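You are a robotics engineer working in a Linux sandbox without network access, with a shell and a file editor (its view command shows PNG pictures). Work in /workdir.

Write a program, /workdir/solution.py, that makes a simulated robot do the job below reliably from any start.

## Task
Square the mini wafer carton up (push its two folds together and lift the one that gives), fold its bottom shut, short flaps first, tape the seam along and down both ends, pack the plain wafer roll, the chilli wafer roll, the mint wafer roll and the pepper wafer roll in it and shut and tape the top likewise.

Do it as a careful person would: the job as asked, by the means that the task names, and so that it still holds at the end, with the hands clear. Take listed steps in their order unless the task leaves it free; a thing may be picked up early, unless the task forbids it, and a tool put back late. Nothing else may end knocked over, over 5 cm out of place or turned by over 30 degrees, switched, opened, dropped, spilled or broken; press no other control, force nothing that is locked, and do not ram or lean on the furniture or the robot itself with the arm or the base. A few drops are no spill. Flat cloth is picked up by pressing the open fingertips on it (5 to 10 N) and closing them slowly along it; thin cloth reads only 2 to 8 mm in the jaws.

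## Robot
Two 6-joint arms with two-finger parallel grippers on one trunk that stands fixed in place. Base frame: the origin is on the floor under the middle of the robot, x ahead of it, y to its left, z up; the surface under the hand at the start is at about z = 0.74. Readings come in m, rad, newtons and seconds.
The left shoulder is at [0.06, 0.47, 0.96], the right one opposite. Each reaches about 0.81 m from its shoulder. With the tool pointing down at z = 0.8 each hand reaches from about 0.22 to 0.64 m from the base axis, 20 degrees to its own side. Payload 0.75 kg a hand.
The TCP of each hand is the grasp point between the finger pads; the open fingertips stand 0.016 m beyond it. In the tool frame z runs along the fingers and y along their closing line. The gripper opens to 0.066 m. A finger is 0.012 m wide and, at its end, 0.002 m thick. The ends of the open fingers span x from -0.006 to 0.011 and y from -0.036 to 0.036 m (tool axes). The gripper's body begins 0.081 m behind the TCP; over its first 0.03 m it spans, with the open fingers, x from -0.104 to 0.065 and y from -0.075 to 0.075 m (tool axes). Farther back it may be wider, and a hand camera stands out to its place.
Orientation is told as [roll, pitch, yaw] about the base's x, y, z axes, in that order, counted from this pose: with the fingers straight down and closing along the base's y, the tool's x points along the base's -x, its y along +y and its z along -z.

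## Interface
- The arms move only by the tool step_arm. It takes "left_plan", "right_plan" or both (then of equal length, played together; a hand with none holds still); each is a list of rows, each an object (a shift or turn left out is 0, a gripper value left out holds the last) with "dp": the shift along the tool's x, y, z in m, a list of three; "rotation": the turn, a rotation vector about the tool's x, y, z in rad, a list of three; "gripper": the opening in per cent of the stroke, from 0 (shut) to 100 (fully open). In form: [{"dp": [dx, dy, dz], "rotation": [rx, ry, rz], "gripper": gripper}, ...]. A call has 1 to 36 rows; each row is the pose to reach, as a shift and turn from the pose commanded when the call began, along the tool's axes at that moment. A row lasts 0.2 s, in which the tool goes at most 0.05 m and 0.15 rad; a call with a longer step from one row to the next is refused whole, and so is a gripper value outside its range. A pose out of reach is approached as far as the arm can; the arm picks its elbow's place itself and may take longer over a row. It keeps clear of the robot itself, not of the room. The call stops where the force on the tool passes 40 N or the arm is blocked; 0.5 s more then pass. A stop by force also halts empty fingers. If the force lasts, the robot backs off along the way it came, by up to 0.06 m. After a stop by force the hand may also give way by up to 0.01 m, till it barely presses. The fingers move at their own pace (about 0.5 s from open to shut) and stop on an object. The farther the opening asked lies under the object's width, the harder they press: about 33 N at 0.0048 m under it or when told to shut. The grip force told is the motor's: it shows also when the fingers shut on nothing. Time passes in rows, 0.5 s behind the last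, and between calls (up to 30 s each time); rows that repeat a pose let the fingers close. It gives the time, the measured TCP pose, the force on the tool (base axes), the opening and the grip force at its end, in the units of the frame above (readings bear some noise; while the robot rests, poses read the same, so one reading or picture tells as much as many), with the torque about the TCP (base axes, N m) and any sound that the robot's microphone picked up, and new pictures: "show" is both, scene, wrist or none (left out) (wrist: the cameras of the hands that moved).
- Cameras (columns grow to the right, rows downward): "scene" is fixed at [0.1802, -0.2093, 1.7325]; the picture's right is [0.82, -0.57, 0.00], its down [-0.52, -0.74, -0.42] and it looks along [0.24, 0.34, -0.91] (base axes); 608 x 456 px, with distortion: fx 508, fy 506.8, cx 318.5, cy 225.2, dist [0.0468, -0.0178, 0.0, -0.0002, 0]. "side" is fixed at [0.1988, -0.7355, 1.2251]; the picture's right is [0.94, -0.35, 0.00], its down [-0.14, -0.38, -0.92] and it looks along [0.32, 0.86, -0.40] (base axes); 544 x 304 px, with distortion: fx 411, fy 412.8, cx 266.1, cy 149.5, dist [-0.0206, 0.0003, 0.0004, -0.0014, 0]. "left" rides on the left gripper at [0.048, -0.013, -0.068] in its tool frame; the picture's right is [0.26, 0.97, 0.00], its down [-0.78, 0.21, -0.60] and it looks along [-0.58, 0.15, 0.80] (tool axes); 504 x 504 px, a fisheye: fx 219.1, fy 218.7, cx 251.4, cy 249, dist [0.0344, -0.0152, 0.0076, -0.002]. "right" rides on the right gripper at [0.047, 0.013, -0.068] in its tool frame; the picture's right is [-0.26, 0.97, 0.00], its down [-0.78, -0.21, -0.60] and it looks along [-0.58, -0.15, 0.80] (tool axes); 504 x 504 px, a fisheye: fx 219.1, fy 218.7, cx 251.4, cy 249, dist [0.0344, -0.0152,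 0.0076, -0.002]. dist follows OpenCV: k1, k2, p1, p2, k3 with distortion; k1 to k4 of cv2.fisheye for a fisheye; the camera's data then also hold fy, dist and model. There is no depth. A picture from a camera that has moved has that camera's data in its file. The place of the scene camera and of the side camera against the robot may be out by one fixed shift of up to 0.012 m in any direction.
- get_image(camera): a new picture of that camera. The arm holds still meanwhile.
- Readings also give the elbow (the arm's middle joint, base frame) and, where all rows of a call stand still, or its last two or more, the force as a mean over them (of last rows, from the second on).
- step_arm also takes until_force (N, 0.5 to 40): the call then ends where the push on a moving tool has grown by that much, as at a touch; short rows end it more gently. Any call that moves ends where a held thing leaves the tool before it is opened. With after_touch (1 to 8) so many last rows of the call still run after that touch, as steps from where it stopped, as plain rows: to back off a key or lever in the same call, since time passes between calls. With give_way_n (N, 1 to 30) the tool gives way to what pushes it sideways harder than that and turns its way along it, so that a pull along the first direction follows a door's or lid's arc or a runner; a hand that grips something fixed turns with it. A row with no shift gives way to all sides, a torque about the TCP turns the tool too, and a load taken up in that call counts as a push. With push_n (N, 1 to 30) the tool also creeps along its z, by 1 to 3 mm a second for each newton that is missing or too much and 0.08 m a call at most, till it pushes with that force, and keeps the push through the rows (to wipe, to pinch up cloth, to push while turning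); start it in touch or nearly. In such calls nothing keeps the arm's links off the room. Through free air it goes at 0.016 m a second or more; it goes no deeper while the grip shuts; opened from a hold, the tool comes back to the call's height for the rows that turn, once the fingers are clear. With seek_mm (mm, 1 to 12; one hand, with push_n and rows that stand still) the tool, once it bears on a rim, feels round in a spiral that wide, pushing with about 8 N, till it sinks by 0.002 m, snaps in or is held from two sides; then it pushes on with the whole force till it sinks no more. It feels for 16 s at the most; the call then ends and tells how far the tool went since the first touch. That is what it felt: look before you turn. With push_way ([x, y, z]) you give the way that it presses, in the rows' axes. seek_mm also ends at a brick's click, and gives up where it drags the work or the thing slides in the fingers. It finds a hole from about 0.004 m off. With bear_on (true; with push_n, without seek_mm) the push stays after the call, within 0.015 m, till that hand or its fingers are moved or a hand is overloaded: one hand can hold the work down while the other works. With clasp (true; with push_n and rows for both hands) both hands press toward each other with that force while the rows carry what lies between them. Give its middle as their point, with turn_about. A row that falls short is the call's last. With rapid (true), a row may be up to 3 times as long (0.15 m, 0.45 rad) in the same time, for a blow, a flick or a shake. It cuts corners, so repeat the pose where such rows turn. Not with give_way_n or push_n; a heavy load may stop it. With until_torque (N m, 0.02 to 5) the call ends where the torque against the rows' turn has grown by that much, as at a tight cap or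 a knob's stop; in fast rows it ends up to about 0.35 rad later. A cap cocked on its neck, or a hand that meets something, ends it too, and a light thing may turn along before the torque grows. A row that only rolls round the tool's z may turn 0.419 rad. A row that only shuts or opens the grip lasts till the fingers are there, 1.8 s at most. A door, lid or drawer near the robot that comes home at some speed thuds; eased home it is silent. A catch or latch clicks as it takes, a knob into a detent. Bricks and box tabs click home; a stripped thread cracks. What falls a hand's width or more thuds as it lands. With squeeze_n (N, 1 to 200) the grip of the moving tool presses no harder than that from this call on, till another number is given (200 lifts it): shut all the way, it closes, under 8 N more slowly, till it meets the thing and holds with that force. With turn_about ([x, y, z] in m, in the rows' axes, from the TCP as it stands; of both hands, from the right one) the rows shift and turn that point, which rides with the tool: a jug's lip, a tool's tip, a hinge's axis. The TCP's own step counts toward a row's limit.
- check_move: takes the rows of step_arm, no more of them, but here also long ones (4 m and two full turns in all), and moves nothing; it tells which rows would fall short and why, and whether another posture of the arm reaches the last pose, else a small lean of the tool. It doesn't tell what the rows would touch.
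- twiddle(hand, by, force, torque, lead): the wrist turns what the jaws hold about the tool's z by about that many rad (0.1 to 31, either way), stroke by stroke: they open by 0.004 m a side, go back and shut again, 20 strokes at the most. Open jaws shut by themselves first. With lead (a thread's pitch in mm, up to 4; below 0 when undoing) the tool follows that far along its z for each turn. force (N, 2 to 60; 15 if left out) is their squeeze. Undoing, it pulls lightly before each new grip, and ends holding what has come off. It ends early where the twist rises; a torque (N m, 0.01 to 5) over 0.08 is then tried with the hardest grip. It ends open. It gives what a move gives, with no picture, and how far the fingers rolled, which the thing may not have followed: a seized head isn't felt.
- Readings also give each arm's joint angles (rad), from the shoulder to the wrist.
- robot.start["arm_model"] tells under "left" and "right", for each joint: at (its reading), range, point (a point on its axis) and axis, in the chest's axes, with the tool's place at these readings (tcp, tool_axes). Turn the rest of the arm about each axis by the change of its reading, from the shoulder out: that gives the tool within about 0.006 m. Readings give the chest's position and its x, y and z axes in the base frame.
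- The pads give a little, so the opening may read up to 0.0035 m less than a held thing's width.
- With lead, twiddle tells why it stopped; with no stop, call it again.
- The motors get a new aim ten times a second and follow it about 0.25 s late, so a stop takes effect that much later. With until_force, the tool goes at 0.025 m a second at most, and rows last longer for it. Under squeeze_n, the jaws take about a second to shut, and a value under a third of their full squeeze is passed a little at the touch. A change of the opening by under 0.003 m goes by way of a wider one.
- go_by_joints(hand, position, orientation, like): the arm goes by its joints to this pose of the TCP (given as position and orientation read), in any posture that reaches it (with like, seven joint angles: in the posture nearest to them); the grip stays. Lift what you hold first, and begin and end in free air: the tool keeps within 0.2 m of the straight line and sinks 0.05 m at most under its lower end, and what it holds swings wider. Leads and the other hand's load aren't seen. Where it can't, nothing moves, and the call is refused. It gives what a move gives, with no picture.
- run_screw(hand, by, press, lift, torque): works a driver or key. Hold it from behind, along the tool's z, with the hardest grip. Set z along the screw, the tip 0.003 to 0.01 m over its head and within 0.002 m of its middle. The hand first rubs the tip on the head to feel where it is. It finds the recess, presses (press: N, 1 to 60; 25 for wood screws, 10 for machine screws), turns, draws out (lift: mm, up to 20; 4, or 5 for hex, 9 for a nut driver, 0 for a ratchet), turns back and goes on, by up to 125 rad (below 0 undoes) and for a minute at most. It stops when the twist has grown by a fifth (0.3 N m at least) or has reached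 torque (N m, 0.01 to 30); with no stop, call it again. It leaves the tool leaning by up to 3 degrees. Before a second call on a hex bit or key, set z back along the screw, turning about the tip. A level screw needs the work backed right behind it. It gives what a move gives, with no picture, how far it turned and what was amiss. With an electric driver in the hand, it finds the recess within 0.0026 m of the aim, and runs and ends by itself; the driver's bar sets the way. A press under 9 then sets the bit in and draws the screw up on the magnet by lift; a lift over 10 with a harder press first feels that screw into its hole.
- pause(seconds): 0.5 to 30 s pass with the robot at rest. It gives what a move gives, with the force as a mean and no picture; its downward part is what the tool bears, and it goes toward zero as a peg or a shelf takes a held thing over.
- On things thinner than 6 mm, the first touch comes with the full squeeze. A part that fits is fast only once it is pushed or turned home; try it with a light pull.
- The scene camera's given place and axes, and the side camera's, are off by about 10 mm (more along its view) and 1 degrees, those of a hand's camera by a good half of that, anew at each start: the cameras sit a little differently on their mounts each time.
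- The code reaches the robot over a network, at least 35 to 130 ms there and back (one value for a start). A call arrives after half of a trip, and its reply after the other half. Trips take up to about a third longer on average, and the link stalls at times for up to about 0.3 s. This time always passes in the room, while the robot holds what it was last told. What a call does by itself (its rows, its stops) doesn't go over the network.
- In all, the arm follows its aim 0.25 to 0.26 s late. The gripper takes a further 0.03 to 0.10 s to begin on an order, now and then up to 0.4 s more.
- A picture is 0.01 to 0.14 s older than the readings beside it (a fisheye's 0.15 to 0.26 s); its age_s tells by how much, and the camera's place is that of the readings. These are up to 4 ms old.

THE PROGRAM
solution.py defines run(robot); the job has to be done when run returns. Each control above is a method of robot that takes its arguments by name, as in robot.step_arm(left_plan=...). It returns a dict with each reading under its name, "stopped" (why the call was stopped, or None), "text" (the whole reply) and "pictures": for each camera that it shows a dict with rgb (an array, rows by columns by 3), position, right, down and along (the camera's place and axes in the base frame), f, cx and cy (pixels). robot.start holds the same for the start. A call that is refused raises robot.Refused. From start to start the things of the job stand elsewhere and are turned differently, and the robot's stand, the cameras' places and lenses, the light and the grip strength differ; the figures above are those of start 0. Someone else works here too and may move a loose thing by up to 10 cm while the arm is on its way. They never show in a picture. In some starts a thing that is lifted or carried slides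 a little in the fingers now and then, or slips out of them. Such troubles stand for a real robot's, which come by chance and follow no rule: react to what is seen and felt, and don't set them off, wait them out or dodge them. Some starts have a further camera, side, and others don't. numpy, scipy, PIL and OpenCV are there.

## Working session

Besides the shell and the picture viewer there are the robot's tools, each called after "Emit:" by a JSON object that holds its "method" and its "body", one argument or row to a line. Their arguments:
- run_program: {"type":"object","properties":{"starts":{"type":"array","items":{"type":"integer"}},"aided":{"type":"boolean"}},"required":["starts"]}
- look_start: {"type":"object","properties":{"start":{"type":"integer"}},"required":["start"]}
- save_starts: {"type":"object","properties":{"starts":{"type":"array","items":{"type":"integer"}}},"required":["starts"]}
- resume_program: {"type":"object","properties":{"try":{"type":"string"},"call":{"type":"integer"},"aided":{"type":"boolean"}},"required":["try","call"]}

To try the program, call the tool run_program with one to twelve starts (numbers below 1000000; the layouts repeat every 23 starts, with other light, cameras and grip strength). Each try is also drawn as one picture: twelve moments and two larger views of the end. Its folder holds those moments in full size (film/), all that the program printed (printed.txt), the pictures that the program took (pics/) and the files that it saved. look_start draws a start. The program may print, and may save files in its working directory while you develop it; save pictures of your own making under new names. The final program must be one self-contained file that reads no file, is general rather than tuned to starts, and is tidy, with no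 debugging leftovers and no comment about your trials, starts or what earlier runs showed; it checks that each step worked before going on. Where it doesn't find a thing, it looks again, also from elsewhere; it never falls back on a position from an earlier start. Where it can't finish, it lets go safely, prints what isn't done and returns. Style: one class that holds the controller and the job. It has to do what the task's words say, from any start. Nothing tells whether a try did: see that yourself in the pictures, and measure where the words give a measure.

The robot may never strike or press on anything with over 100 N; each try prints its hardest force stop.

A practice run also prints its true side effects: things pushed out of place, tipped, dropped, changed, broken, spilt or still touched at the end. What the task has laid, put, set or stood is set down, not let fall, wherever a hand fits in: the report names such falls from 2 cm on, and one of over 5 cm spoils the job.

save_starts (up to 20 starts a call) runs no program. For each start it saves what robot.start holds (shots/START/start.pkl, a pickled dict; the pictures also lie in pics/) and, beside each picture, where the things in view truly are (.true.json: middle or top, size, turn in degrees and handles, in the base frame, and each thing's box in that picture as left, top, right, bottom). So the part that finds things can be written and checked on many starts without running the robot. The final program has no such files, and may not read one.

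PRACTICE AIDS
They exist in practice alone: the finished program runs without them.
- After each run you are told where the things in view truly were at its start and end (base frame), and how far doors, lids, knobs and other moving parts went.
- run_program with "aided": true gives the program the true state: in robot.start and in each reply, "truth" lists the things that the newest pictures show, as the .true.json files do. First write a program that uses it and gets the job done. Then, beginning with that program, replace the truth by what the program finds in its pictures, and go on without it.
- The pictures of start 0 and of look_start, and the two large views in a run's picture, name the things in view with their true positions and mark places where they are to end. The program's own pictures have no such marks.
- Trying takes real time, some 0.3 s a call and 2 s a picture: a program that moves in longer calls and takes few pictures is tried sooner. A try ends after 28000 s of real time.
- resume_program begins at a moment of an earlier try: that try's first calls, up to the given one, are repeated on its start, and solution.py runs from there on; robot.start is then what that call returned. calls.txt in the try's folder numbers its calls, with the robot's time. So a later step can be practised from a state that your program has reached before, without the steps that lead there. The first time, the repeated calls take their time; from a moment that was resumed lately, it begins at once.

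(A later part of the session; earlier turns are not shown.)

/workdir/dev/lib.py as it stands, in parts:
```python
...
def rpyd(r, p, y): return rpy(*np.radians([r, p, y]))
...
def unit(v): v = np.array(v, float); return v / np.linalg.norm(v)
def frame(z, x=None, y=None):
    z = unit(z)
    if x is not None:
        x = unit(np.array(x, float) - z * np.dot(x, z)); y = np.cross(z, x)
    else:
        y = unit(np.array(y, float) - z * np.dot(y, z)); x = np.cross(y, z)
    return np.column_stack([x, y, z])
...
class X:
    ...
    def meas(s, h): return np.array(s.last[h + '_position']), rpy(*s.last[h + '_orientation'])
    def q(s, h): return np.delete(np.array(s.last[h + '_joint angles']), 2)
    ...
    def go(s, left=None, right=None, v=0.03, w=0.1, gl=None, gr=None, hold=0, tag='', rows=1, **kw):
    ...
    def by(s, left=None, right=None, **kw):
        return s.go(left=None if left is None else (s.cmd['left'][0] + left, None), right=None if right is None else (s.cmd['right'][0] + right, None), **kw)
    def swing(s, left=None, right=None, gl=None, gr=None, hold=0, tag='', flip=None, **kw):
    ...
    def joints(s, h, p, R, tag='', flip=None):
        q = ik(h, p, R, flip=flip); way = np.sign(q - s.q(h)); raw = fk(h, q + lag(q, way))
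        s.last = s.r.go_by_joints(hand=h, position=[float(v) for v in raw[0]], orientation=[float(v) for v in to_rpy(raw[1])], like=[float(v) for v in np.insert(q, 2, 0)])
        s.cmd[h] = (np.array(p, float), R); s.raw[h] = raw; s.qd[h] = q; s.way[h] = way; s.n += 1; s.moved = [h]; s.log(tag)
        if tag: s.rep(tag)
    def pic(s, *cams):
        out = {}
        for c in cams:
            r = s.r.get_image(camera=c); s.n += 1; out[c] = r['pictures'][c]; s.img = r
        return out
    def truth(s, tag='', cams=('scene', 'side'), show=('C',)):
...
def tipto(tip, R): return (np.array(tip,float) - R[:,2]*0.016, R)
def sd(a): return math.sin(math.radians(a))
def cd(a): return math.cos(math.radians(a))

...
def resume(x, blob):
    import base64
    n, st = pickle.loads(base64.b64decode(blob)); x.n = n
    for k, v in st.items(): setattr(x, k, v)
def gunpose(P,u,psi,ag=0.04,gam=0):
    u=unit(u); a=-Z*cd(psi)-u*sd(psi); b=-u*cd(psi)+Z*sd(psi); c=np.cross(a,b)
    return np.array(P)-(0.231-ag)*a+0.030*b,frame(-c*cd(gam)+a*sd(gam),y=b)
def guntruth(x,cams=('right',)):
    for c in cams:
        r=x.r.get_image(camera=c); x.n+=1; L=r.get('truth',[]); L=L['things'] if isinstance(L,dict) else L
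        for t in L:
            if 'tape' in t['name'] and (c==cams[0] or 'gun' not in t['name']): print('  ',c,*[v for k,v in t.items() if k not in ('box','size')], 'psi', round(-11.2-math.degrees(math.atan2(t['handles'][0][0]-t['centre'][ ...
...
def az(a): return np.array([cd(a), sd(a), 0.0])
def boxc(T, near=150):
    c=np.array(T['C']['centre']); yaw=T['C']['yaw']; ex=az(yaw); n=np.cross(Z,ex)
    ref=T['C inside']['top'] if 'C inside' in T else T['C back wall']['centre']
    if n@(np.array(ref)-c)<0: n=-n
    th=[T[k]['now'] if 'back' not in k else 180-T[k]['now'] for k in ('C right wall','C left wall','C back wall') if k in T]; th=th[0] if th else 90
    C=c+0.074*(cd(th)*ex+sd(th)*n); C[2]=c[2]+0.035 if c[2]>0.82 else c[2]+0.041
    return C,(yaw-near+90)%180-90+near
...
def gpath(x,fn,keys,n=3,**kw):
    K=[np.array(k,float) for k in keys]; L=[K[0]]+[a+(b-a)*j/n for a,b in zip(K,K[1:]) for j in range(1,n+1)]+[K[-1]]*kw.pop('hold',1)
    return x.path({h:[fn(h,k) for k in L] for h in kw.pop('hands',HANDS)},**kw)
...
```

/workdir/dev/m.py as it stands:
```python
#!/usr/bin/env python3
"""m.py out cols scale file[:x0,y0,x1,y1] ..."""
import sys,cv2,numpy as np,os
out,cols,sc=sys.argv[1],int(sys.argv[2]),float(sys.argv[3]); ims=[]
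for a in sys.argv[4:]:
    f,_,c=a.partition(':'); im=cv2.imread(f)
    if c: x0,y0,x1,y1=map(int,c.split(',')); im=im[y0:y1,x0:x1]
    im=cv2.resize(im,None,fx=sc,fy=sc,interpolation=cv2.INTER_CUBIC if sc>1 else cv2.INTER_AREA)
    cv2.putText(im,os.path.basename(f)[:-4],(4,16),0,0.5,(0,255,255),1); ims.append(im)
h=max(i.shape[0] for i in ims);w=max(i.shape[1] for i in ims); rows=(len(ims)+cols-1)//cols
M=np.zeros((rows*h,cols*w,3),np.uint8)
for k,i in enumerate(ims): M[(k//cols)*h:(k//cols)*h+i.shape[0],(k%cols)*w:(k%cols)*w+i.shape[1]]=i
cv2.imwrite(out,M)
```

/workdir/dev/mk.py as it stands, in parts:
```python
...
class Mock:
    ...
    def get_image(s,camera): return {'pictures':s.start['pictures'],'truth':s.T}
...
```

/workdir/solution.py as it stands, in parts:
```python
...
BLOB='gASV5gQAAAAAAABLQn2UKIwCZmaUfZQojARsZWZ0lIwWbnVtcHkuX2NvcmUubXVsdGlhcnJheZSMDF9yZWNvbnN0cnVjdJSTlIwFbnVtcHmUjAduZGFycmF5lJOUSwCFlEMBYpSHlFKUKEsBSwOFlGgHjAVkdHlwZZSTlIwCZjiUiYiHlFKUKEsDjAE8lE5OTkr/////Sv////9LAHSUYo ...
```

View /workdir/tmp/a.png

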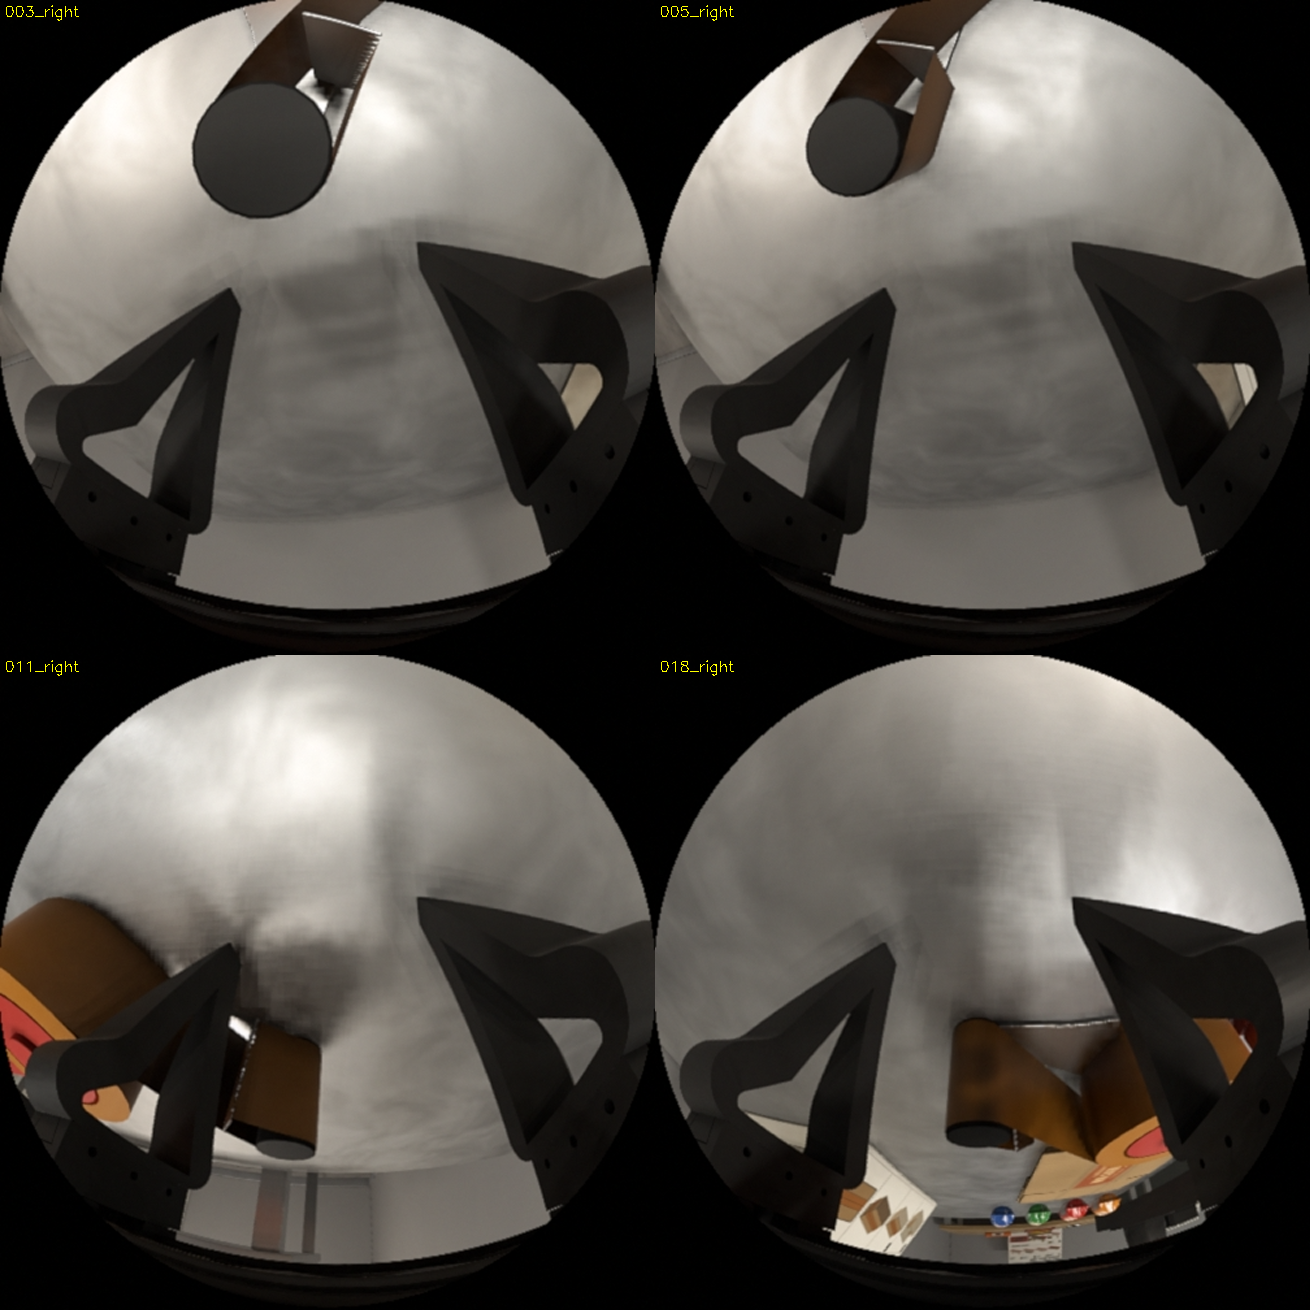

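```bash
cd /workdir; cat > dev/e1.py <<'EOF'
def run(robot):
    x = X(robot); resume(x,BLOB)
    C0,a0=np.array([0.387,-0.063,0.889]),84; C1,a1=np.array([0.40,-0.09,0.889]),140
    OFF={'left':np.array([0.01,0.008,0.004]),'right':np.array([-0.004,0,0])}
    def f(h,k):
        t,gap,z=k; C=C0+(C1-C0)*t; a=a0+(a1-a0)*t; sg=1 if h=='left' else -1
        at=(84+30*t) if h=='left' else (84+26*t)
        return tipto(C+OFF[h]+sg*az(a)*(0.124+gap)+Z*z,frame(-sg*az(at)*sd(48)-Z*cd(48),x=Z))+(0,)
    gpath(x,f,[[0,0.0,0.11],[0,0.03,0.09],[0,0.025,-0.03],[0,-0.003,-0.03]],n=5,tag='clasp')
    gpath(x,f,[[0,-0.003,-0.03],[1,-0.003,-0.03]],n=16,tag='yaw')
    gpath(x,f,[[1,-0.003,-0.03],[1,0.02,-0.025],[1,0.02,0.1]],n=4,tag='off'); T=x.truth()
    C,a=boxc(T,140); print(C,a)
    H=np.array([0.295,-0.409,0.769]); G=H+0.04*az(10)+OFF['right']; RG=rpyd(0,0,10)
    x.joints('right',G+Z*0.14,RG)
    x.go(right=(G-Z*0.005,RG),v=0.02,gr=100,hold=2); x.go(gr=0,hold=3,tag='grip')
    x.by(right=[0,0,0.05],v=0.01); x.by(right=[0.0,0.0,0.17],v=0.02)
    u=az(a)
    x.swing(right=gunpose(C-u*0.17+Z*0.06,u,0,ag=0.033,gam=31),hold=2,tag='hang'); guntruth(x,('side',))
    RL=frame(-u*sd(40)-Z*cd(40),x=Z); P=C+OFF['left']+u*0.04
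    x.go(left=tipto(P+Z*0.075,RL),gl=85,hold=1)
    x.go(left=tipto(P+Z*0.008,RL),v=0.008,fl=[0,0,-20],hold=2,tag='hold'); x.truth()
EOF
python3 dev/mk.py dev/e1.py 38 85
```

```text
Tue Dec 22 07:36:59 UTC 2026
/workdir/runs/038_start15 85 83 off None
DRY FAIL RuntimeError('reach off left row 5/10 p=[0.2949 0.0214 0.91  ] q=[1.0622 0.2388 2.0338 1.1084 0.0744 1.9742] from [1.0622 0.3112 2.0578 2.3291 0.0918 0.7503]') 11
```

```bash
cd /workdir; sed -i 's/az(at)\*sd(48)-Z\*cd(48)/az(at)*sd(27)-Z*cd(27)/; s/\[0,0.025,-0.03\],\[0,-0.003,-0.03\]/[0,0.025,-0.02],[0,-0.001,-0.02]/; s/\[\[0,-0.003,-0.03\],\[1,-0.003,-0.03\]\]/[[0,-0.001,-0.02],[1,-0.001,-0.02]]/; s/\[\[1,-0.003,-0.03\],/[[1,-0.001,-0.02],/; s/\[1,0.02,-0.025\]/[1,0.02,-0.015]/' dev/e1.py; T="T['C']['centre']=[0.352,-0.147,0.854]; T['C']['yaw']=-40; T['C inside']['top']=[0.4,-0.09,0.889]" python3 dev/mk.py dev/e1.py 38 85
```

```text
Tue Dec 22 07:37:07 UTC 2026
/workdir/runs/038_start15 85 83 off None
DRY FAIL RuntimeError('reach  left row 0/7 p=[0.3091 0.006  1.0028] q=[ 1.0813  0.2595  1.5037 -0.0113  0.8698  3.1496] from [1.0755 0.2249 1.5263 0.0435 0.9208 3.0471]') 20
```

```bash
cd /workdir; sed -i 's/RL=frame(-u\*sd(40)-Z\*cd(40),x=Z)/RL=frame(-u*sd(35)-Z*cd(35),x=-Z)/; s/x.go(left=tipto(P+Z\*0.075,RL),gl=85,hold=1)/x.joints("left",*tipto(P+Z*0.12,RL)); x.go(left=tipto(P+Z*0.06,RL),gl=85,hold=1)/' dev/e1.py; T="T['C']['centre']=[0.352,-0.147,0.854]; T['C']['yaw']=-40; T['C inside']['top']=[0.4,-0.09,0.889]" python3 dev/mk.py dev/e1.py 38 85
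```

```text
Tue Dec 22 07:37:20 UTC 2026
/workdir/runs/038_start15 85 83 off None
dry run ok
```

Emit:
{"method": "resume_program", "body": {
  "try": "runs/038_start15",
  "call": 85,
  "aided": true
}}

```text
start 15: the program ran to its end; ended at 173 s after 17 calls; force stops 0; side effects: mixed case back is still touched; mixed case left bottom is still touched; mixed case back bottom is still touched; tape gun is still touched; picture: runs/039_start15/film.png
truly, at the start (base frame, m): mini wafer carton middle [0.365, 0.032, 0.742], turned -90.0 degrees; plain wafer roll middle [0.25, 0.27, 0.765], turned -88.0 degrees; mini wafer carton inside top [0.33, 0.032, 0.816], turned -90.0 degrees; chilli wafer roll middle [0.336, 0.262, 0.765], turned -93.0 degrees; mint wafer roll middle [0.422, 0.27, 0.765], turned -89.0 degrees; pepper wafer roll middle [0.508, 0.262, 0.765], turned -92.0 degrees; mini wafer carton front bottom flap middle [0.287, 0.032, 0.742], turned to 0.0 degrees (shut 90.0, open 0.0); mini wafer carton back bottom flap middle [0.287, -0.112, 0.751], turned to 0.0 degrees (shut 90.0, open 0.0); mini wafer carton left bottom flap middle [0.291, 0.08, 0.748], turned to 0.0 degrees (shut 90.0, open 0.0); mini wafer carton back wall middle [0.365, -0.112, 0.751], turned to 178.0 degrees (shut 90.0, open 0.0); mini wafer carton left wall middle [0.365, 0.08, 0.748], turned to 2.0 degrees (shut 90.0, open 0.0); mini wafer carton front top flap middle [0.443, 0.032, 0.742], turned to 0.0 degrees (shut 90.0, open 0.0); mini wafer carton back top flap middle [0.443, -0.112, 0.751], turned to 0.0 degrees (shut 90.0, open 0.0); mini wafer carton left top flap middle [0.439, 0.08, 0.748], turned to 0.0 degrees (shut 90.0, open 0.0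)
truly, at the end (base frame, m): mini wafer carton middle [0.332, -0.167, 0.854], turned -40.0 degrees; plain wafer roll middle [0.25, 0.27, 0.765], turned -88.0 degrees; mini wafer carton inside top [0.38, -0.11, 0.888], turned -40.0 degrees; chilli wafer roll middle [0.336, 0.262, 0.765], turned -93.0 degrees; mint wafer roll middle [0.422, 0.27, 0.765], turned -89.0 degrees; pepper wafer roll middle [0.508, 0.262, 0.765], turned -92.0 degrees; mini wafer carton back bottom flap middle [0.409, -0.075, 0.917], turned to 52.4 degrees (shut 90.0, open 0.0); mini wafer carton left bottom flap middle [0.315, -0.056, 0.889], turned to 93.0 degrees (shut 90.0, open 0.0); mini wafer carton back wall middle [0.428, -0.053, 0.854], turned to 90.1 degrees (shut 90.0, open 0.0); red tape gun middle [0.563, -0.237, 1.075], turned 49.0 degrees; mini wafer carton front bottom flap middle [0.351, -0.145, 0.917], turned to 52.6 degrees (shut 90.0, open 0.0); mini wafer carton left wall middle [0.286, -0.032, 0.854], turned to 89.9 degrees (shut 90.0, open 0.0); mini wafer carton right bottom flap middle [0.445, -0.164, 0.892], turned to 87.1 degrees (shut 90.0, open 0.0); mini wafer carton back top flap middle [0.429, -0.051, 0.776], turned to -3.7 degrees (shut 90.0, open 0.0); mini wafer carton left top flap middle [0.286, -0.032, 0.78], turned to 0.0 degrees (shut 90.0, open 0.0); mini wafer carton right wall middle [0.474, -0.188, 0.854], turned to 89.9 degrees (shut 90.0, open 0.0)
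truly, parts that move: mini wafer carton front bottom flap turns from 90 (shut) to 0 (open) degrees: 0 at the start, -1.4 to 90.3 on the way, 52.6 at the end; mini wafer carton back bottom flap turns from 90 (shut) to 0 (open) degrees: 0 at the start, 0 to 90.3 on the way, 52.4 at the end; mini wafer carton left bottom flap turns from 90 (shut) to 0 (open) degrees: 0 at the start, 0 to 107.5 on the way, 93 at the end; mini wafer carton back wall turns from 90 (shut) to 0 (open) degrees: 178 at the start, 87.5 to 178 on the way, 90.1 at the end; mini wafer carton left wall turns from 90 (shut) to 0 (open) degrees: 2 at the start, 2 to 92.5 on the way, 89.9 at the end; mini wafer carton front top flap turns from 90 (shut) to 0 (open) degrees: 0 at the start, -0.2 to 3 on the way, -0.2 at the end; mini wafer carton back top flap turns from 90 (shut) to 0 (open) degrees: 0 at the start, -3.7 to 1.8 on the way, -3.7 at the end; mini wafer carton left top flap turns from 90 (shut) to 0 (open) degrees: 0 at the start, 0 to 0 on the way, 0 at the end
#86 clasp |l 413,79,886 e=2,4,-2 eR=1,-0,0 F=-4,8,-0 g=0.1/0 |r 370,-196,882 e=1,-3,-1 eR=-0,-0,-0 F=-3,-6,0 g=0.0/17
#87 yaw |l 306,7,882 e=-7,3,-5 eR=1,1,-1 F=-7,10,-0 g=0.1/0 |r 501,-187,883 e=9,-11,-0 eR=-1,-1,-1 F=0,-8,-0 g=0.0/17
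#88 off |l 296,16,1007 e=-1,-1,-0 eR=0,0,-0 F=0,0,-3 g=0.1/0 |r 509,-190,1004 e=0,-1,1 eR=-0,-0,-0 F=-2,0,-3 g=0.0/17
#90  walls r/b/l 89.9/90.1/89.9 bottom f/b/l/r 52/52/87/87 top f/b/l/r ?/1.2/0/-0 | C [0.35, -0.144, 0.854] yaw -44.0 tilt 90
[ 0.4015 -0.0909  0.889 ] 136.0
#93 grip |r 332,-404,765 e=1,-2,1 eR=0,-0,-0 F=1,-0,8 g=22.4/22
#96 hang |r 545,-229,1139 e=-0,1,-8 eR=-0,1,0 F=-4,-1,-5 g=21.6/21
   side red tape gun [0.563, -0.238, 1.073] 50.0 97 [0.917, 1.229] [[0.542, -0.235, 1.166]] psi 1.5
#100 hold |l 371,-44,909 e=-5,5,-5 eR=2,0,-1 F=-4,3,34 g=57.0/2
#102  walls r/b/l 89.9/90.1/89.9 bottom f/b/l/r 52.6/52.5/93/87.1 top f/b/l/r ?/-3.7/0/? | C [0.332, -0.167, 0.854] yaw -40.0 tilt 90
```

```bash
cd /workdir; cat > dev/e1.py <<'EOF'
def run(robot):
    x = X(robot); resume(x,BLOB)
    C,a=np.array([0.4015,-0.0909,0.889]),136; u=az(a)
    RL=frame(-u*sd(35)-Z*cd(35),x=-Z); P=C+u*0.04
    x.joints("left",*tipto(P+Z*0.12,RL)); x.go(left=tipto(P+Z*0.06,RL),gl=100,hold=1); x.pic('left')
    x.go(left=tipto(P+Z*0.008,RL),v=0.008,fl=[0,0,-16],hold=2,tag='hold'); x.truth(); x.pic('left','right')
EOF
python3 dev/mk.py dev/e1.py 39 97
```

```text
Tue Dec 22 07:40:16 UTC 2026
/workdir/runs/039_start15 97 96 hang None
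dry run ok
```

Emit:
{"method": "resume_program", "body": {
  "try": "runs/039_start15",
  "call": 97,
  "aided": true
}}

```text
start 15: the program ran to its end; ended at 174 s after 8 calls; force stops 0; side effects: mixed case back bottom is still touched; mixed case front bottom is still touched; tape gun is still touched; picture: runs/040_start15/film.png
truly, at the start (base frame, m): mini wafer carton middle [0.365, 0.032, 0.742], turned -90.0 degrees; plain wafer roll middle [0.25, 0.27, 0.765], turned -88.0 degrees; mini wafer carton inside top [0.33, 0.032, 0.816], turned -90.0 degrees; chilli wafer roll middle [0.336, 0.262, 0.765], turned -93.0 degrees; mint wafer roll middle [0.422, 0.27, 0.765], turned -89.0 degrees; pepper wafer roll middle [0.508, 0.262, 0.765], turned -92.0 degrees; mini wafer carton front bottom flap middle [0.287, 0.032, 0.742], turned to 0.0 degrees (shut 90.0, open 0.0); mini wafer carton back bottom flap middle [0.287, -0.112, 0.751], turned to 0.0 degrees (shut 90.0, open 0.0); mini wafer carton left bottom flap middle [0.291, 0.08, 0.748], turned to 0.0 degrees (shut 90.0, open 0.0); mini wafer carton back wall middle [0.365, -0.112, 0.751], turned to 178.0 degrees (shut 90.0, open 0.0); mini wafer carton left wall middle [0.365, 0.08, 0.748], turned to 2.0 degrees (shut 90.0, open 0.0); mini wafer carton front top flap middle [0.443, 0.032, 0.742], turned to 0.0 degrees (shut 90.0, open 0.0); mini wafer carton back top flap middle [0.443, -0.112, 0.751], turned to 0.0 degrees (shut 90.0, open 0.0); mini wafer carton left top flap middle [0.439, 0.08, 0.748], turned to 0.0 degrees (shut 90.0, open 0.0)
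truly, at the end (base frame, m): mini wafer carton middle [0.348, -0.145, 0.854], turned -45.0 degrees; plain wafer roll middle [0.25, 0.27, 0.765], turned -88.0 degrees; mini wafer carton inside top [0.4, -0.092, 0.888], turned -45.0 degrees; chilli wafer roll middle [0.336, 0.262, 0.765], turned -93.0 degrees; mint wafer roll middle [0.422, 0.27, 0.765], turned -89.0 degrees; pepper wafer roll middle [0.508, 0.262, 0.765], turned -92.0 degrees; mini wafer carton left bottom flap middle [0.34, -0.032, 0.891], turned to 90.0 degrees (shut 90.0, open 0.0); mini wafer carton front bottom flap middle [0.374, -0.119, 0.894], turned to 90.3 degrees (shut 90.0, open 0.0); mini wafer carton back bottom flap middle [0.426, -0.065, 0.897], turned to 85.6 degrees (shut 90.0, open 0.0); red tape gun middle [0.563, -0.237, 1.075], turned 49.0 degrees; mini wafer carton left wall middle [0.313, -0.006, 0.854], turned to 89.9 degrees (shut 90.0, open 0.0); mini wafer carton back wall middle [0.452, -0.039, 0.854], turned to 90.1 degrees (shut 90.0, open 0.0); mini wafer carton right bottom flap middle [0.46, -0.152, 0.891], turned to 90.0 degrees (shut 90.0, open 0.0); mini wafer carton left top flap middle [0.313, -0.006, 0.78], turned to 0.0 degrees (shut 90.0, open 0.0); mini wafer carton front top flap middle [0.35, -0.143, 0.776], turned to 3.9 degrees (shut 90.0, open 0.0); mini wafer carton back top flap middle [0.454, -0.038, 0.776], turned to -2.8 degrees (shut 90.0, open 0.0)
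truly, parts that move: mini wafer carton front bottom flap turns from 90 (shut) to 0 (open) degrees: 0 at the start, 0 to 90.3 on the way, 90.3 at the end; mini wafer carton back bottom flap turns from 90 (shut) to 0 (open) degrees: 0 at the start, 0 to 85.6 on the way, 85.6 at the end; mini wafer carton left bottom flap turns from 90 (shut) to 0 (open) degrees: 0 at the start, 0 to 90 on the way, 90 at the end; mini wafer carton back wall turns from 90 (shut) to 0 (open) degrees: 178 at the start, 90.1 to 178 on the way, 90.1 at the end; mini wafer carton left wall turns from 90 (shut) to 0 (open) degrees: 2 at the start, 2 to 89.9 on the way, 89.9 at the end; mini wafer carton front top flap turns from 90 (shut) to 0 (open) degrees: 0 at the start, -0.2 to 3.9 on the way, 3.9 at the end; mini wafer carton back top flap turns from 90 (shut) to 0 (open) degrees: 0 at the start, -2.8 to 1.8 on the way, -2.8 at the end; mini wafer carton left top flap turns from 90 (shut) to 0 (open) degrees: 0 at the start, 0 to 0 on the way, 0 at the end
#101 hold |l 361,-56,915 e=-5,0,5 eR=-0,0,0 F=-4,4,33 g=65.2/0
#103  walls r/b/l ?/90.1/89.9 bottom f/b/l/r 90.3/85.6/90/90 top f/b/l/r 3.9/-2.8/0/? | C [0.348, -0.145, 0.854] yaw -45.0 tilt 90
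```

```bash
cd /workdir; cat > dev/e1.py <<'EOF'
def run(robot):
    x = X(robot); resume(x,BLOB)
    C,a=np.array([0.400,-0.092,0.8965]),135; u=az(a); r=0.0115; W=Z*3.4
    g=lambda s,z,psi: gunpose(C+u*s+Z*z+[-0.004,0,0],u,psi,ag=0.033,gam=31)
    e=-0.1236-r
    x.go(right=[g(e-0.03,0.03,-10),g(e-0.02,-0.045,-12)],fr=W,ramp=2,v=0.02,hold=1,tag='pre')
    x.go(right=g(e,-0.045,-12),fr=W+u*5,v=0.005,hold=2,tag='wall'); guntruth(x,('side',))
    x.go(right=g(e,-0.003,-12),v=0.006,hold=1,tag='up'); x.pic('right')
    for t in (30,60,90): x.go(right=g(-0.1236-r*cd(t),r*sd(t),-10),fr=W+u*5*cd(t)-Z*5*sd(t),v=0.004)
    x.go(right=g(-0.08,r,0),v=0.006,hold=1,tag='top1'); x.pic('right')
    x.go(right=g(-0.03,r,0),v=0.006,hold=1,tag='top2'); x.truth(); x.pic('right','left')
EOF
python3 dev/mk.py dev/e1.py 40 105
```

```text
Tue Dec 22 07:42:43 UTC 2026
/workdir/runs/040_start15 105 101 hold None
dry run ok
```

Emit:
{"method": "resume_program", "body": {
  "try": "runs/040_start15",
  "call": 105,
  "aided": true
}}

```text
start 15: the program ran to its end; ended at 191 s after 15 calls; force stops 0; side effects: mixed case back bottom is still touched; mixed case front bottom is still touched; tape gun is still touched; picture: runs/041_start15/film.png
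truly, at the start (base frame, m): mini wafer carton middle [0.365, 0.032, 0.742], turned -90.0 degrees; plain wafer roll middle [0.25, 0.27, 0.765], turned -88.0 degrees; mini wafer carton inside top [0.33, 0.032, 0.816], turned -90.0 degrees; chilli wafer roll middle [0.336, 0.262, 0.765], turned -93.0 degrees; mint wafer roll middle [0.422, 0.27, 0.765], turned -89.0 degrees; pepper wafer roll middle [0.508, 0.262, 0.765], turned -92.0 degrees; mini wafer carton front bottom flap middle [0.287, 0.032, 0.742], turned to 0.0 degrees (shut 90.0, open 0.0); mini wafer carton back bottom flap middle [0.287, -0.112, 0.751], turned to 0.0 degrees (shut 90.0, open 0.0); mini wafer carton left bottom flap middle [0.291, 0.08, 0.748], turned to 0.0 degrees (shut 90.0, open 0.0); mini wafer carton back wall middle [0.365, -0.112, 0.751], turned to 178.0 degrees (shut 90.0, open 0.0); mini wafer carton left wall middle [0.365, 0.08, 0.748], turned to 2.0 degrees (shut 90.0, open 0.0); mini wafer carton front top flap middle [0.443, 0.032, 0.742], turned to 0.0 degrees (shut 90.0, open 0.0); mini wafer carton back top flap middle [0.443, -0.112, 0.751], turned to 0.0 degrees (shut 90.0, open 0.0); mini wafer carton left top flap middle [0.439, 0.08, 0.748], turned to 0.0 degrees (shut 90.0, open 0.0)
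truly, at the end (base frame, m): mini wafer carton middle [0.348, -0.145, 0.854], turned -45.0 degrees; plain wafer roll middle [0.25, 0.27, 0.765], turned -88.0 degrees; mini wafer carton inside top [0.4, -0.092, 0.888], turned -45.0 degrees; chilli wafer roll middle [0.336, 0.262, 0.765], turned -93.0 degrees; mint wafer roll middle [0.422, 0.27, 0.765], turned -89.0 degrees; pepper wafer roll middle [0.508, 0.262, 0.765], turned -92.0 degrees; mini wafer carton left bottom flap middle [0.34, -0.032, 0.891], turned to 90.0 degrees (shut 90.0, open 0.0); mini wafer carton front bottom flap middle [0.374, -0.119, 0.894], turned to 90.3 degrees (shut 90.0, open 0.0); mini wafer carton back bottom flap middle [0.426, -0.065, 0.897], turned to 85.8 degrees (shut 90.0, open 0.0); mini wafer carton left wall middle [0.313, -0.006, 0.854], turned to 90.0 degrees (shut 90.0, open 0.0); red tape gun middle [0.487, -0.181, 1.035], turned -40.0 degrees; mini wafer carton back wall middle [0.452, -0.039, 0.854], turned to 90.0 degrees (shut 90.0, open 0.0); mini wafer carton right bottom flap middle [0.46, -0.152, 0.891], turned to 90.0 degrees (shut 90.0, open 0.0); mini wafer carton left top flap middle [0.313, -0.006, 0.78], turned to 0.0 degrees (shut 90.0, open 0.0); mini wafer carton front top flap middle [0.35, -0.143, 0.776], turned to 3.8 degrees (shut 90.0, open 0.0); mini wafer carton back top flap middle [0.454, -0.038, 0.776], turned to -2.8 degrees (shut 90.0, open 0.0)
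truly, parts that move: mini wafer carton front bottom flap turns from 90 (shut) to 0 (open) degrees: 0 at the start, 0 to 90.3 on the way, 90.3 at the end; mini wafer carton back bottom flap turns from 90 (shut) to 0 (open) degrees: 0 at the start, 0 to 85.8 on the way, 85.8 at the end; mini wafer carton left bottom flap turns from 90 (shut) to 0 (open) degrees: 0 at the start, 0 to 90 on the way, 90 at the end; mini wafer carton back wall turns from 90 (shut) to 0 (open) degrees: 178 at the start, 90 to 178 on the way, 90 at the end; mini wafer carton left wall turns from 90 (shut) to 0 (open) degrees: 2 at the start, 2 to 90 on the way, 90 at the end; mini wafer carton front top flap turns from 90 (shut) to 0 (open) degrees: 0 at the start, -0.2 to 3.9 on the way, 3.8 at the end; mini wafer carton back top flap turns from 90 (shut) to 0 (open) degrees: 0 at the start, -2.9 to 1.2 on the way, -2.8 at the end; mini wafer carton left top flap turns from 90 (shut) to 0 (open) degrees: 0 at the start, 0 to 0 on the way, 0 at the end
#106 pre |r 554,-252,1038 e=-1,-1,-1 eR=-0,-0,0 F=0,0,-2 g=21.6/22
#107 wall |r 539,-233,1034 e=-2,4,-5 eR=-1,-0,1 F=7,-1,-4 g=22.1/22
   side red tape gun [0.551, -0.233, 0.968] 92.0 98 [0.805, 1.132] [[0.539, -0.241, 1.062]] psi -3.9
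#109 up |r 538,-232,1076 e=-3,5,-5 eR=-1,-0,2 F=2,-1,-7 g=22.1/22
#114 top1 |r 481,-176,1092 e=7,-7,-14 eR=-3,-0,0 F=9,-1,-3 g=24.9/22
   T: heard: rip
#116 top2 |r 450,-147,1093 e=12,-13,-13 eR=-6,-3,1 F=12,-2,-3 g=28.8/22
#118  walls r/b/l ?/90/90 bottom f/b/l/r 90.3/85.8/90/90 top f/b/l/r 3.8/-2.8/0/? | C [0.348, -0.145, 0.854] yaw -45.0 tilt 90
```

```bash
cd /workdir; ls runs/041_start15/pics | grep png | tr '\n' ' '; python3 dev/m.py tmp/a.png 3 0.85 $(ls runs/041_start15/pics/*.png | tail -6)
```

```text
143_right.png 147_side.png 149_right.png 155_right.png 157_scene.png 158_side.png 159_right.png 160_left.png 
```

View /workdir/tmp/a.png

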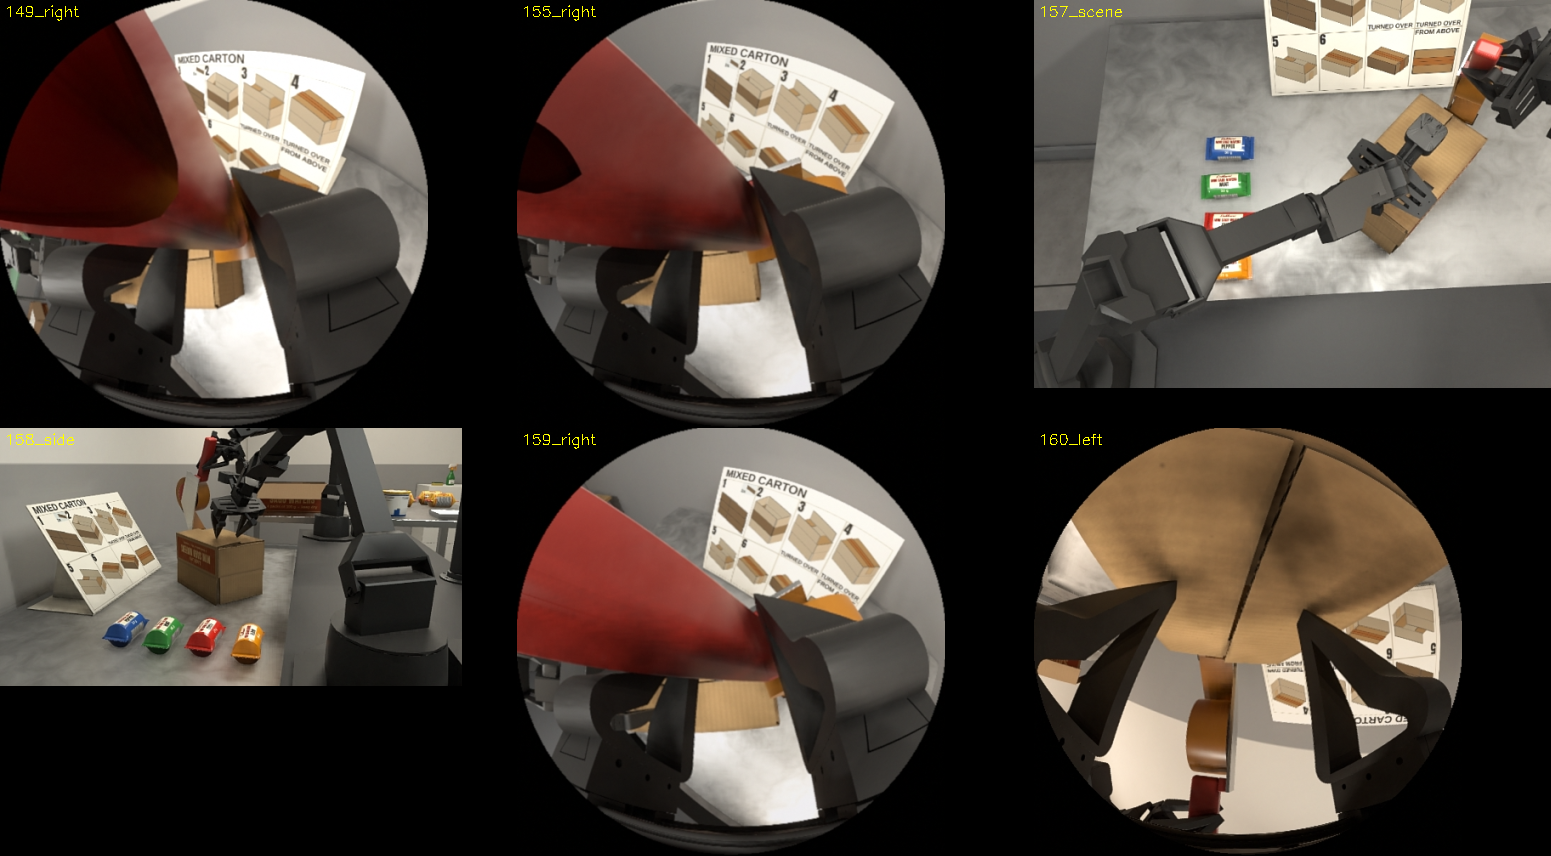

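```bash
cd /workdir; cat >> dev/lib.py <<'EOF'
def gunmeas(x,cam='side',C=None,u=None):
    r=x.r.get_image(camera=cam); x.n+=1; L=r.get('truth',[]); L=L['things'] if isinstance(L,dict) else L
    t=[t for t in L if 'gun' in t['name']][0]; p,R=x.meas('right'); H=np.array(t['handles'][0]); d=np.array(t['centre'])-H
    ex=[q for q in L if 'tape' in q['name'] and 'gun' not in q['name']]
    if ex: print(ex)
    b=R[:,1]; a=unit(d-0.017*b); tw=0
    if u is not None:
        c=unit(np.cross(d,b)); c*=np.sign(c@np.cross(Z,u)); d=unit(d); n=np.cross(c,d); n*=np.sign(n@b); a=d*cd(10.3)-n*sd(10.3); b2=d*sd(10.3)+n*cd(10.3); tw=math.degrees(math.asin(a@b)); b=b2
    P=H+0.231*a-0.030*b
    if C is not None: print('   roller s,l,z',np.round(1000*np.array([(P-C)@u,(P-C)@np.cross(Z,u),P[2]-C[2]])),'psi %.0f lat %.0f twist %.1f'%(math.degrees(math.atan2(-a@u,-a[2])),math.degrees(math.asin(a@np.cross(Z,u))),tw),'M',x.last['right_moment'])
    return R.T@(P-p),R.T@np.column_stack([a,b,np.cross(a,b)])
def gunat(G,P,u,psi):
    a=-Z*cd(psi)-u*sd(psi); b=-u*cd(psi)+Z*sd(psi); R=np.column_stack([a,b,np.cross(a,b)])@G[1].T
    return P-R@G[0],R
EOF
cat > dev/e1.py <<'EOF'
def run(robot):
    x = X(robot); resume(x,BLOB)
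    C,a=np.array([0.400,-0.092,0.8965]),135; u=az(a); r=0.0115; W=Z*3.4
    m=lambda cam='side': gunmeas(x,cam,C,u)
    G=m() if x.r.__class__.__name__!='Mock' else (np.array([0.17,-0.03,0.1]),frame([1,0,0],y=[0,1,0])); print(G)
    if x.r.__class__.__name__=='Mock': return
    g=lambda s,z,psi: gunat(G,C+u*s+Z*z,u,psi)
    e=-0.1236-r
    x.go(right=g(e-0.02,-0.04,-12),v=0.01,hold=1,tag='pre'); G=m()
    x.go(right=g(e,-0.04,-12),fr=W+u*4,v=0.005,hold=2,tag='wall'); m()
    x.go(right=g(e,-0.005,-12),v=0.006,hold=1,tag='up'); m()
    x.go(right=g(e,0.022,-12),fr=W+Z*2,v=0.006,hold=1,tag='over'); m()
    x.go(right=g(-0.11,0.02,-12),fr=W+u*2,v=0.006,hold=1,tag='in'); m()
    x.go(right=g(-0.10,r,-12),fr=W+u*2-Z*4,v=0.004,hold=1,tag='down'); m()
    x.go(right=g(-0.06,r,-8),v=0.006,hold=1,tag='top1'); m()
    x.go(right=g(-0.02,r,0),v=0.006,hold=1,tag='top2'); m(); x.pic('scene','right','left')
EOF
python3 dev/mk.py dev/e1.py 41 106
```

```text
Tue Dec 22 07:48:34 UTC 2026
/workdir/runs/041_start15 106 106 pre None
dry run ok
```

Emit:
{"method": "resume_program", "body": {
  "try": "runs/041_start15",
  "call": 106,
  "aided": true
}}

```text
start 15: the program ran to its end; ended at 194 s after 20 calls; force stops 0; side effects: mixed case front bottom is still touched; tape gun is still touched; picture: runs/042_start15/film.png
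truly, at the start (base frame, m): mini wafer carton middle [0.365, 0.032, 0.742], turned -90.0 degrees; plain wafer roll middle [0.25, 0.27, 0.765], turned -88.0 degrees; mini wafer carton inside top [0.33, 0.032, 0.816], turned -90.0 degrees; chilli wafer roll middle [0.336, 0.262, 0.765], turned -93.0 degrees; mint wafer roll middle [0.422, 0.27, 0.765], turned -89.0 degrees; pepper wafer roll middle [0.508, 0.262, 0.765], turned -92.0 degrees; mini wafer carton front bottom flap middle [0.287, 0.032, 0.742], turned to 0.0 degrees (shut 90.0, open 0.0); mini wafer carton back bottom flap middle [0.287, -0.112, 0.751], turned to 0.0 degrees (shut 90.0, open 0.0); mini wafer carton left bottom flap middle [0.291, 0.08, 0.748], turned to 0.0 degrees (shut 90.0, open 0.0); mini wafer carton back wall middle [0.365, -0.112, 0.751], turned to 178.0 degrees (shut 90.0, open 0.0); mini wafer carton left wall middle [0.365, 0.08, 0.748], turned to 2.0 degrees (shut 90.0, open 0.0); mini wafer carton front top flap middle [0.443, 0.032, 0.742], turned to 0.0 degrees (shut 90.0, open 0.0); mini wafer carton back top flap middle [0.443, -0.112, 0.751], turned to 0.0 degrees (shut 90.0, open 0.0); mini wafer carton left top flap middle [0.439, 0.08, 0.748], turned to 0.0 degrees (shut 90.0, open 0.0)
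truly, at the end (base frame, m): mini wafer carton middle [0.348, -0.145, 0.854], turned -45.0 degrees; plain wafer roll middle [0.25, 0.27, 0.765], turned -88.0 degrees; mini wafer carton inside top [0.4, -0.092, 0.888], turned -45.0 degrees; chilli wafer roll middle [0.336, 0.262, 0.765], turned -93.0 degrees; mint wafer roll middle [0.422, 0.27, 0.765], turned -89.0 degrees; pepper wafer roll middle [0.508, 0.262, 0.765], turned -92.0 degrees; mini wafer carton left bottom flap middle [0.34, -0.032, 0.891], turned to 90.0 degrees (shut 90.0, open 0.0); mini wafer carton front bottom flap middle [0.374, -0.119, 0.894], turned to 90.3 degrees (shut 90.0, open 0.0); mini wafer carton back bottom flap middle [0.426, -0.065, 0.894], turned to 90.1 degrees (shut 90.0, open 0.0); red tape gun middle [0.445, -0.141, 1.048], turned 123.0 degrees; mini wafer carton left wall middle [0.313, -0.006, 0.854], turned to 90.0 degrees (shut 90.0, open 0.0); mini wafer carton back wall middle [0.452, -0.039, 0.854], turned to 90.0 degrees (shut 90.0, open 0.0); mini wafer carton right bottom flap middle [0.46, -0.152, 0.891], turned to 90.0 degrees (shut 90.0, open 0.0); mini wafer carton left top flap middle [0.314, -0.006, 0.78], turned to 0.0 degrees (shut 90.0, open 0.0); mini wafer carton front top flap middle [0.35, -0.143, 0.776], turned to 3.8 degrees (shut 90.0, open 0.0); mini wafer carton back top flap middle [0.454, -0.038, 0.776], turned to -2.8 degrees (shut 90.0, open 0.0)
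truly, parts that move: mini wafer carton front bottom flap turns from 90 (shut) to 0 (open) degrees: 0 at the start, 0 to 90.3 on the way, 90.3 at the end; mini wafer carton back bottom flap turns from 90 (shut) to 0 (open) degrees: 0 at the start, 0 to 90.1 on the way, 90.1 at the end; mini wafer carton left bottom flap turns from 90 (shut) to 0 (open) degrees: 0 at the start, 0 to 90 on the way, 90 at the end; mini wafer carton back wall turns from 90 (shut) to 0 (open) degrees: 178 at the start, 90 to 178 on the way, 90 at the end; mini wafer carton left wall turns from 90 (shut) to 0 (open) degrees: 2 at the start, 2 to 90 on the way, 90 at the end; mini wafer carton front top flap turns from 90 (shut) to 0 (open) degrees: 0 at the start, 0 to 3.9 on the way, 3.8 at the end; mini wafer carton back top flap turns from 90 (shut) to 0 (open) degrees: 0 at the start, -2.9 to 0 on the way, -2.8 at the end; mini wafer carton left top flap turns from 90 (shut) to 0 (open) degrees: 0 at the start, 0 to 0 on the way, 0 at the end
   roller s,l,z [-155.  -25.  -48.] psi -11 lat -9 twist 0.3 M [-0.05, 0.11, 0.06]
(array([-0.1555, -0.0276,  0.1275]), array([[-0.7689,  0.0045, -0.6394],
       [ 0.0059,  1.    ,  0.    ],
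       [ 0.6394, -0.0038, -0.7689]]))
#108 pre |r 560,-250,1046 e=-0,-0,-1 eR=-0,-0,0 F=-5,-1,-5 g=21.5/22
   roller s,l,z [-155.    1.  -41.] psi -12 lat 0 twist 0.1 M [0.02, -0.05, -0.02]
#110 wall |r 546,-233,1044 e=-2,3,-4 eR=-1,-0,1 F=7,-1,-4 g=21.8/22
   roller s,l,z [-139.    2.  -48.] psi -10 lat 1 twist 1.3 M [-0.27, -0.23, 0.05]
#112 up |r 546,-232,1077 e=-2,4,-6 eR=-1,-0,1 F=1,-2,-6 g=21.8/22
   roller s,l,z [-142.    0.  -15.] psi -9 lat 0 twist 2.6 M [-0.25, -0.34, -0.06]
#114 over |r 547,-232,1110 e=-1,4,0 eR=0,-0,0 F=0,-0,-7 g=21.7/22
   roller s,l,z [-136.   -2.   19.] psi -11 lat -0 twist 1.4 M [0.05, -0.05, -0.04]
#116 in |r 528,-214,1109 e=-2,4,1 eR=0,0,0 F=6,2,-0 g=21.7/22
   roller s,l,z [-107.   -2.   19.] psi -12 lat -0 twist 1.0 M [0.14, 0.07, 0.0]
#118 down |r 519,-208,1102 e=-3,3,3 eR=1,0,-0 F=3,0,2 g=21.8/22
   T: heard: rip
   roller s,l,z [-90.  -2.  15.] psi -14 lat -1 twist -0.7 M [0.37, 0.17, -0.1]
#120 top1 |r 482,-171,1108 e=-3,2,4 eR=1,1,-0 F=4,2,6 g=21.8/22
   T: heard: rip
   roller s,l,z [-50.  -0.  15.] psi -10 lat -1 twist -0.5 M [0.23, 0.34, 0.05]
#122 top2 |r 434,-125,1117 e=-3,0,7 eR=1,-0,-0 F=4,1,7 g=21.8/22
   T: heard: rip, rip
   roller s,l,z [-17.   3.  15.] psi -1 lat -0 twist 0.0 M [0.23, 0.14, -0.03]
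```

```bash
cd /workdir; python3 dev/m.py tmp/a.png 3 1.0 $(ls runs/042_start15/pics/*.png | tail -3)
```

```text
(no output)
```

View /workdir/tmp/a.png

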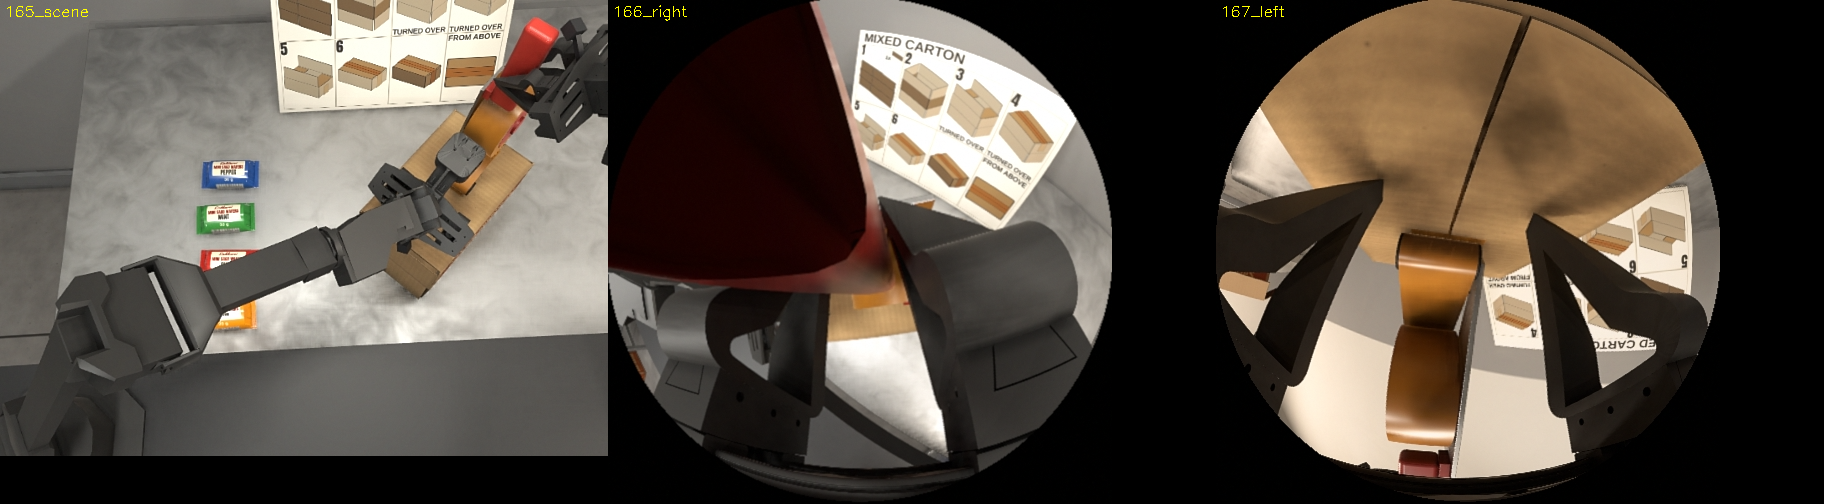

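```bash
cd /workdir; cat > dev/e1.py <<'EOF'
def run(robot):
    x = X(robot); resume(x,BLOB)
    C,a=np.array([0.400,-0.092,0.8965]),135; u=az(a); r=0.015; W=Z*3.4; w=az(a-90)
    m=lambda cam='side': gunmeas(x,cam,C,u)
    G=m() if x.r.__class__.__name__!='Mock' else (np.array([-0.1555,-0.0276,0.1275]),np.array([[-0.7689,0.0045,-0.6394],[0.0059,1,0],[0.6394,-0.0038,-0.7689]]))
    if x.r.__class__.__name__=='Mock': m=lambda: 0
    g=lambda s,z,psi: gunat(G,C+u*s+Z*z,u,psi)
    x.by(left=Z*0.05+u*0.02,fl=[0,0,0],ramp=2,hold=1,tag='lift'); x.truth(cams=('side',)); x.pic('left')
    RL=frame(-az(80)*sd(50)-Z*cd(50),x=Z); P=C+w*0.058+u*0.0
    x.by(left=[0,0.08,0.03],gl=0)
    x.swing(left=tipto(P+Z*0.05+w*0.03+u*0.03,RL)); x.go(left=tipto(P+Z*0.02,RL)); x.go(left=tipto(P+Z*0.004,RL),v=0.008,fl=[0,0,-12],hold=1,tag='side')
    x.go(right=g(0.05,r,15),v=0.008,hold=1,tag='top3'); m()
    x.go(right=g(0.115,r,40),v=0.008,w=0.05,hold=1,tag='top4'); m()
    e=0.1236
    x.go(right=g(e+r+0.008,r,55),fr=W+u*2,v=0.006,w=0.05,hold=1,tag='out'); m()
    x.go(right=g(e+r+0.006,-0.012,58),fr=W-Z*1,v=0.006,hold=1,tag='dn'); m()
    x.go(right=g(e+r,-0.018,58),fr=W-u*4-Z*1,v=0.004,hold=1,tag='wall'); m()
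    x.go(right=g(e+r,-0.05,58),v=0.006,hold=1,tag='wall2'); m(); x.truth()
EOF
python3 dev/mk.py dev/e1.py 42 126
```

```text
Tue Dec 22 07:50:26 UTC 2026
/workdir/runs/042_start15 126 122 top2 None
DRY FAIL RuntimeError('reach top3 right row 0/17 p=[ 0.4311 -0.1196  1.1099] q=[ 0.7495 -0.0063  1.6516  0.0318  0.6221  3.0819] from [ 0.7222 -0.0043  1.6499  0.0852  0.6246  3.0334]') 12
```

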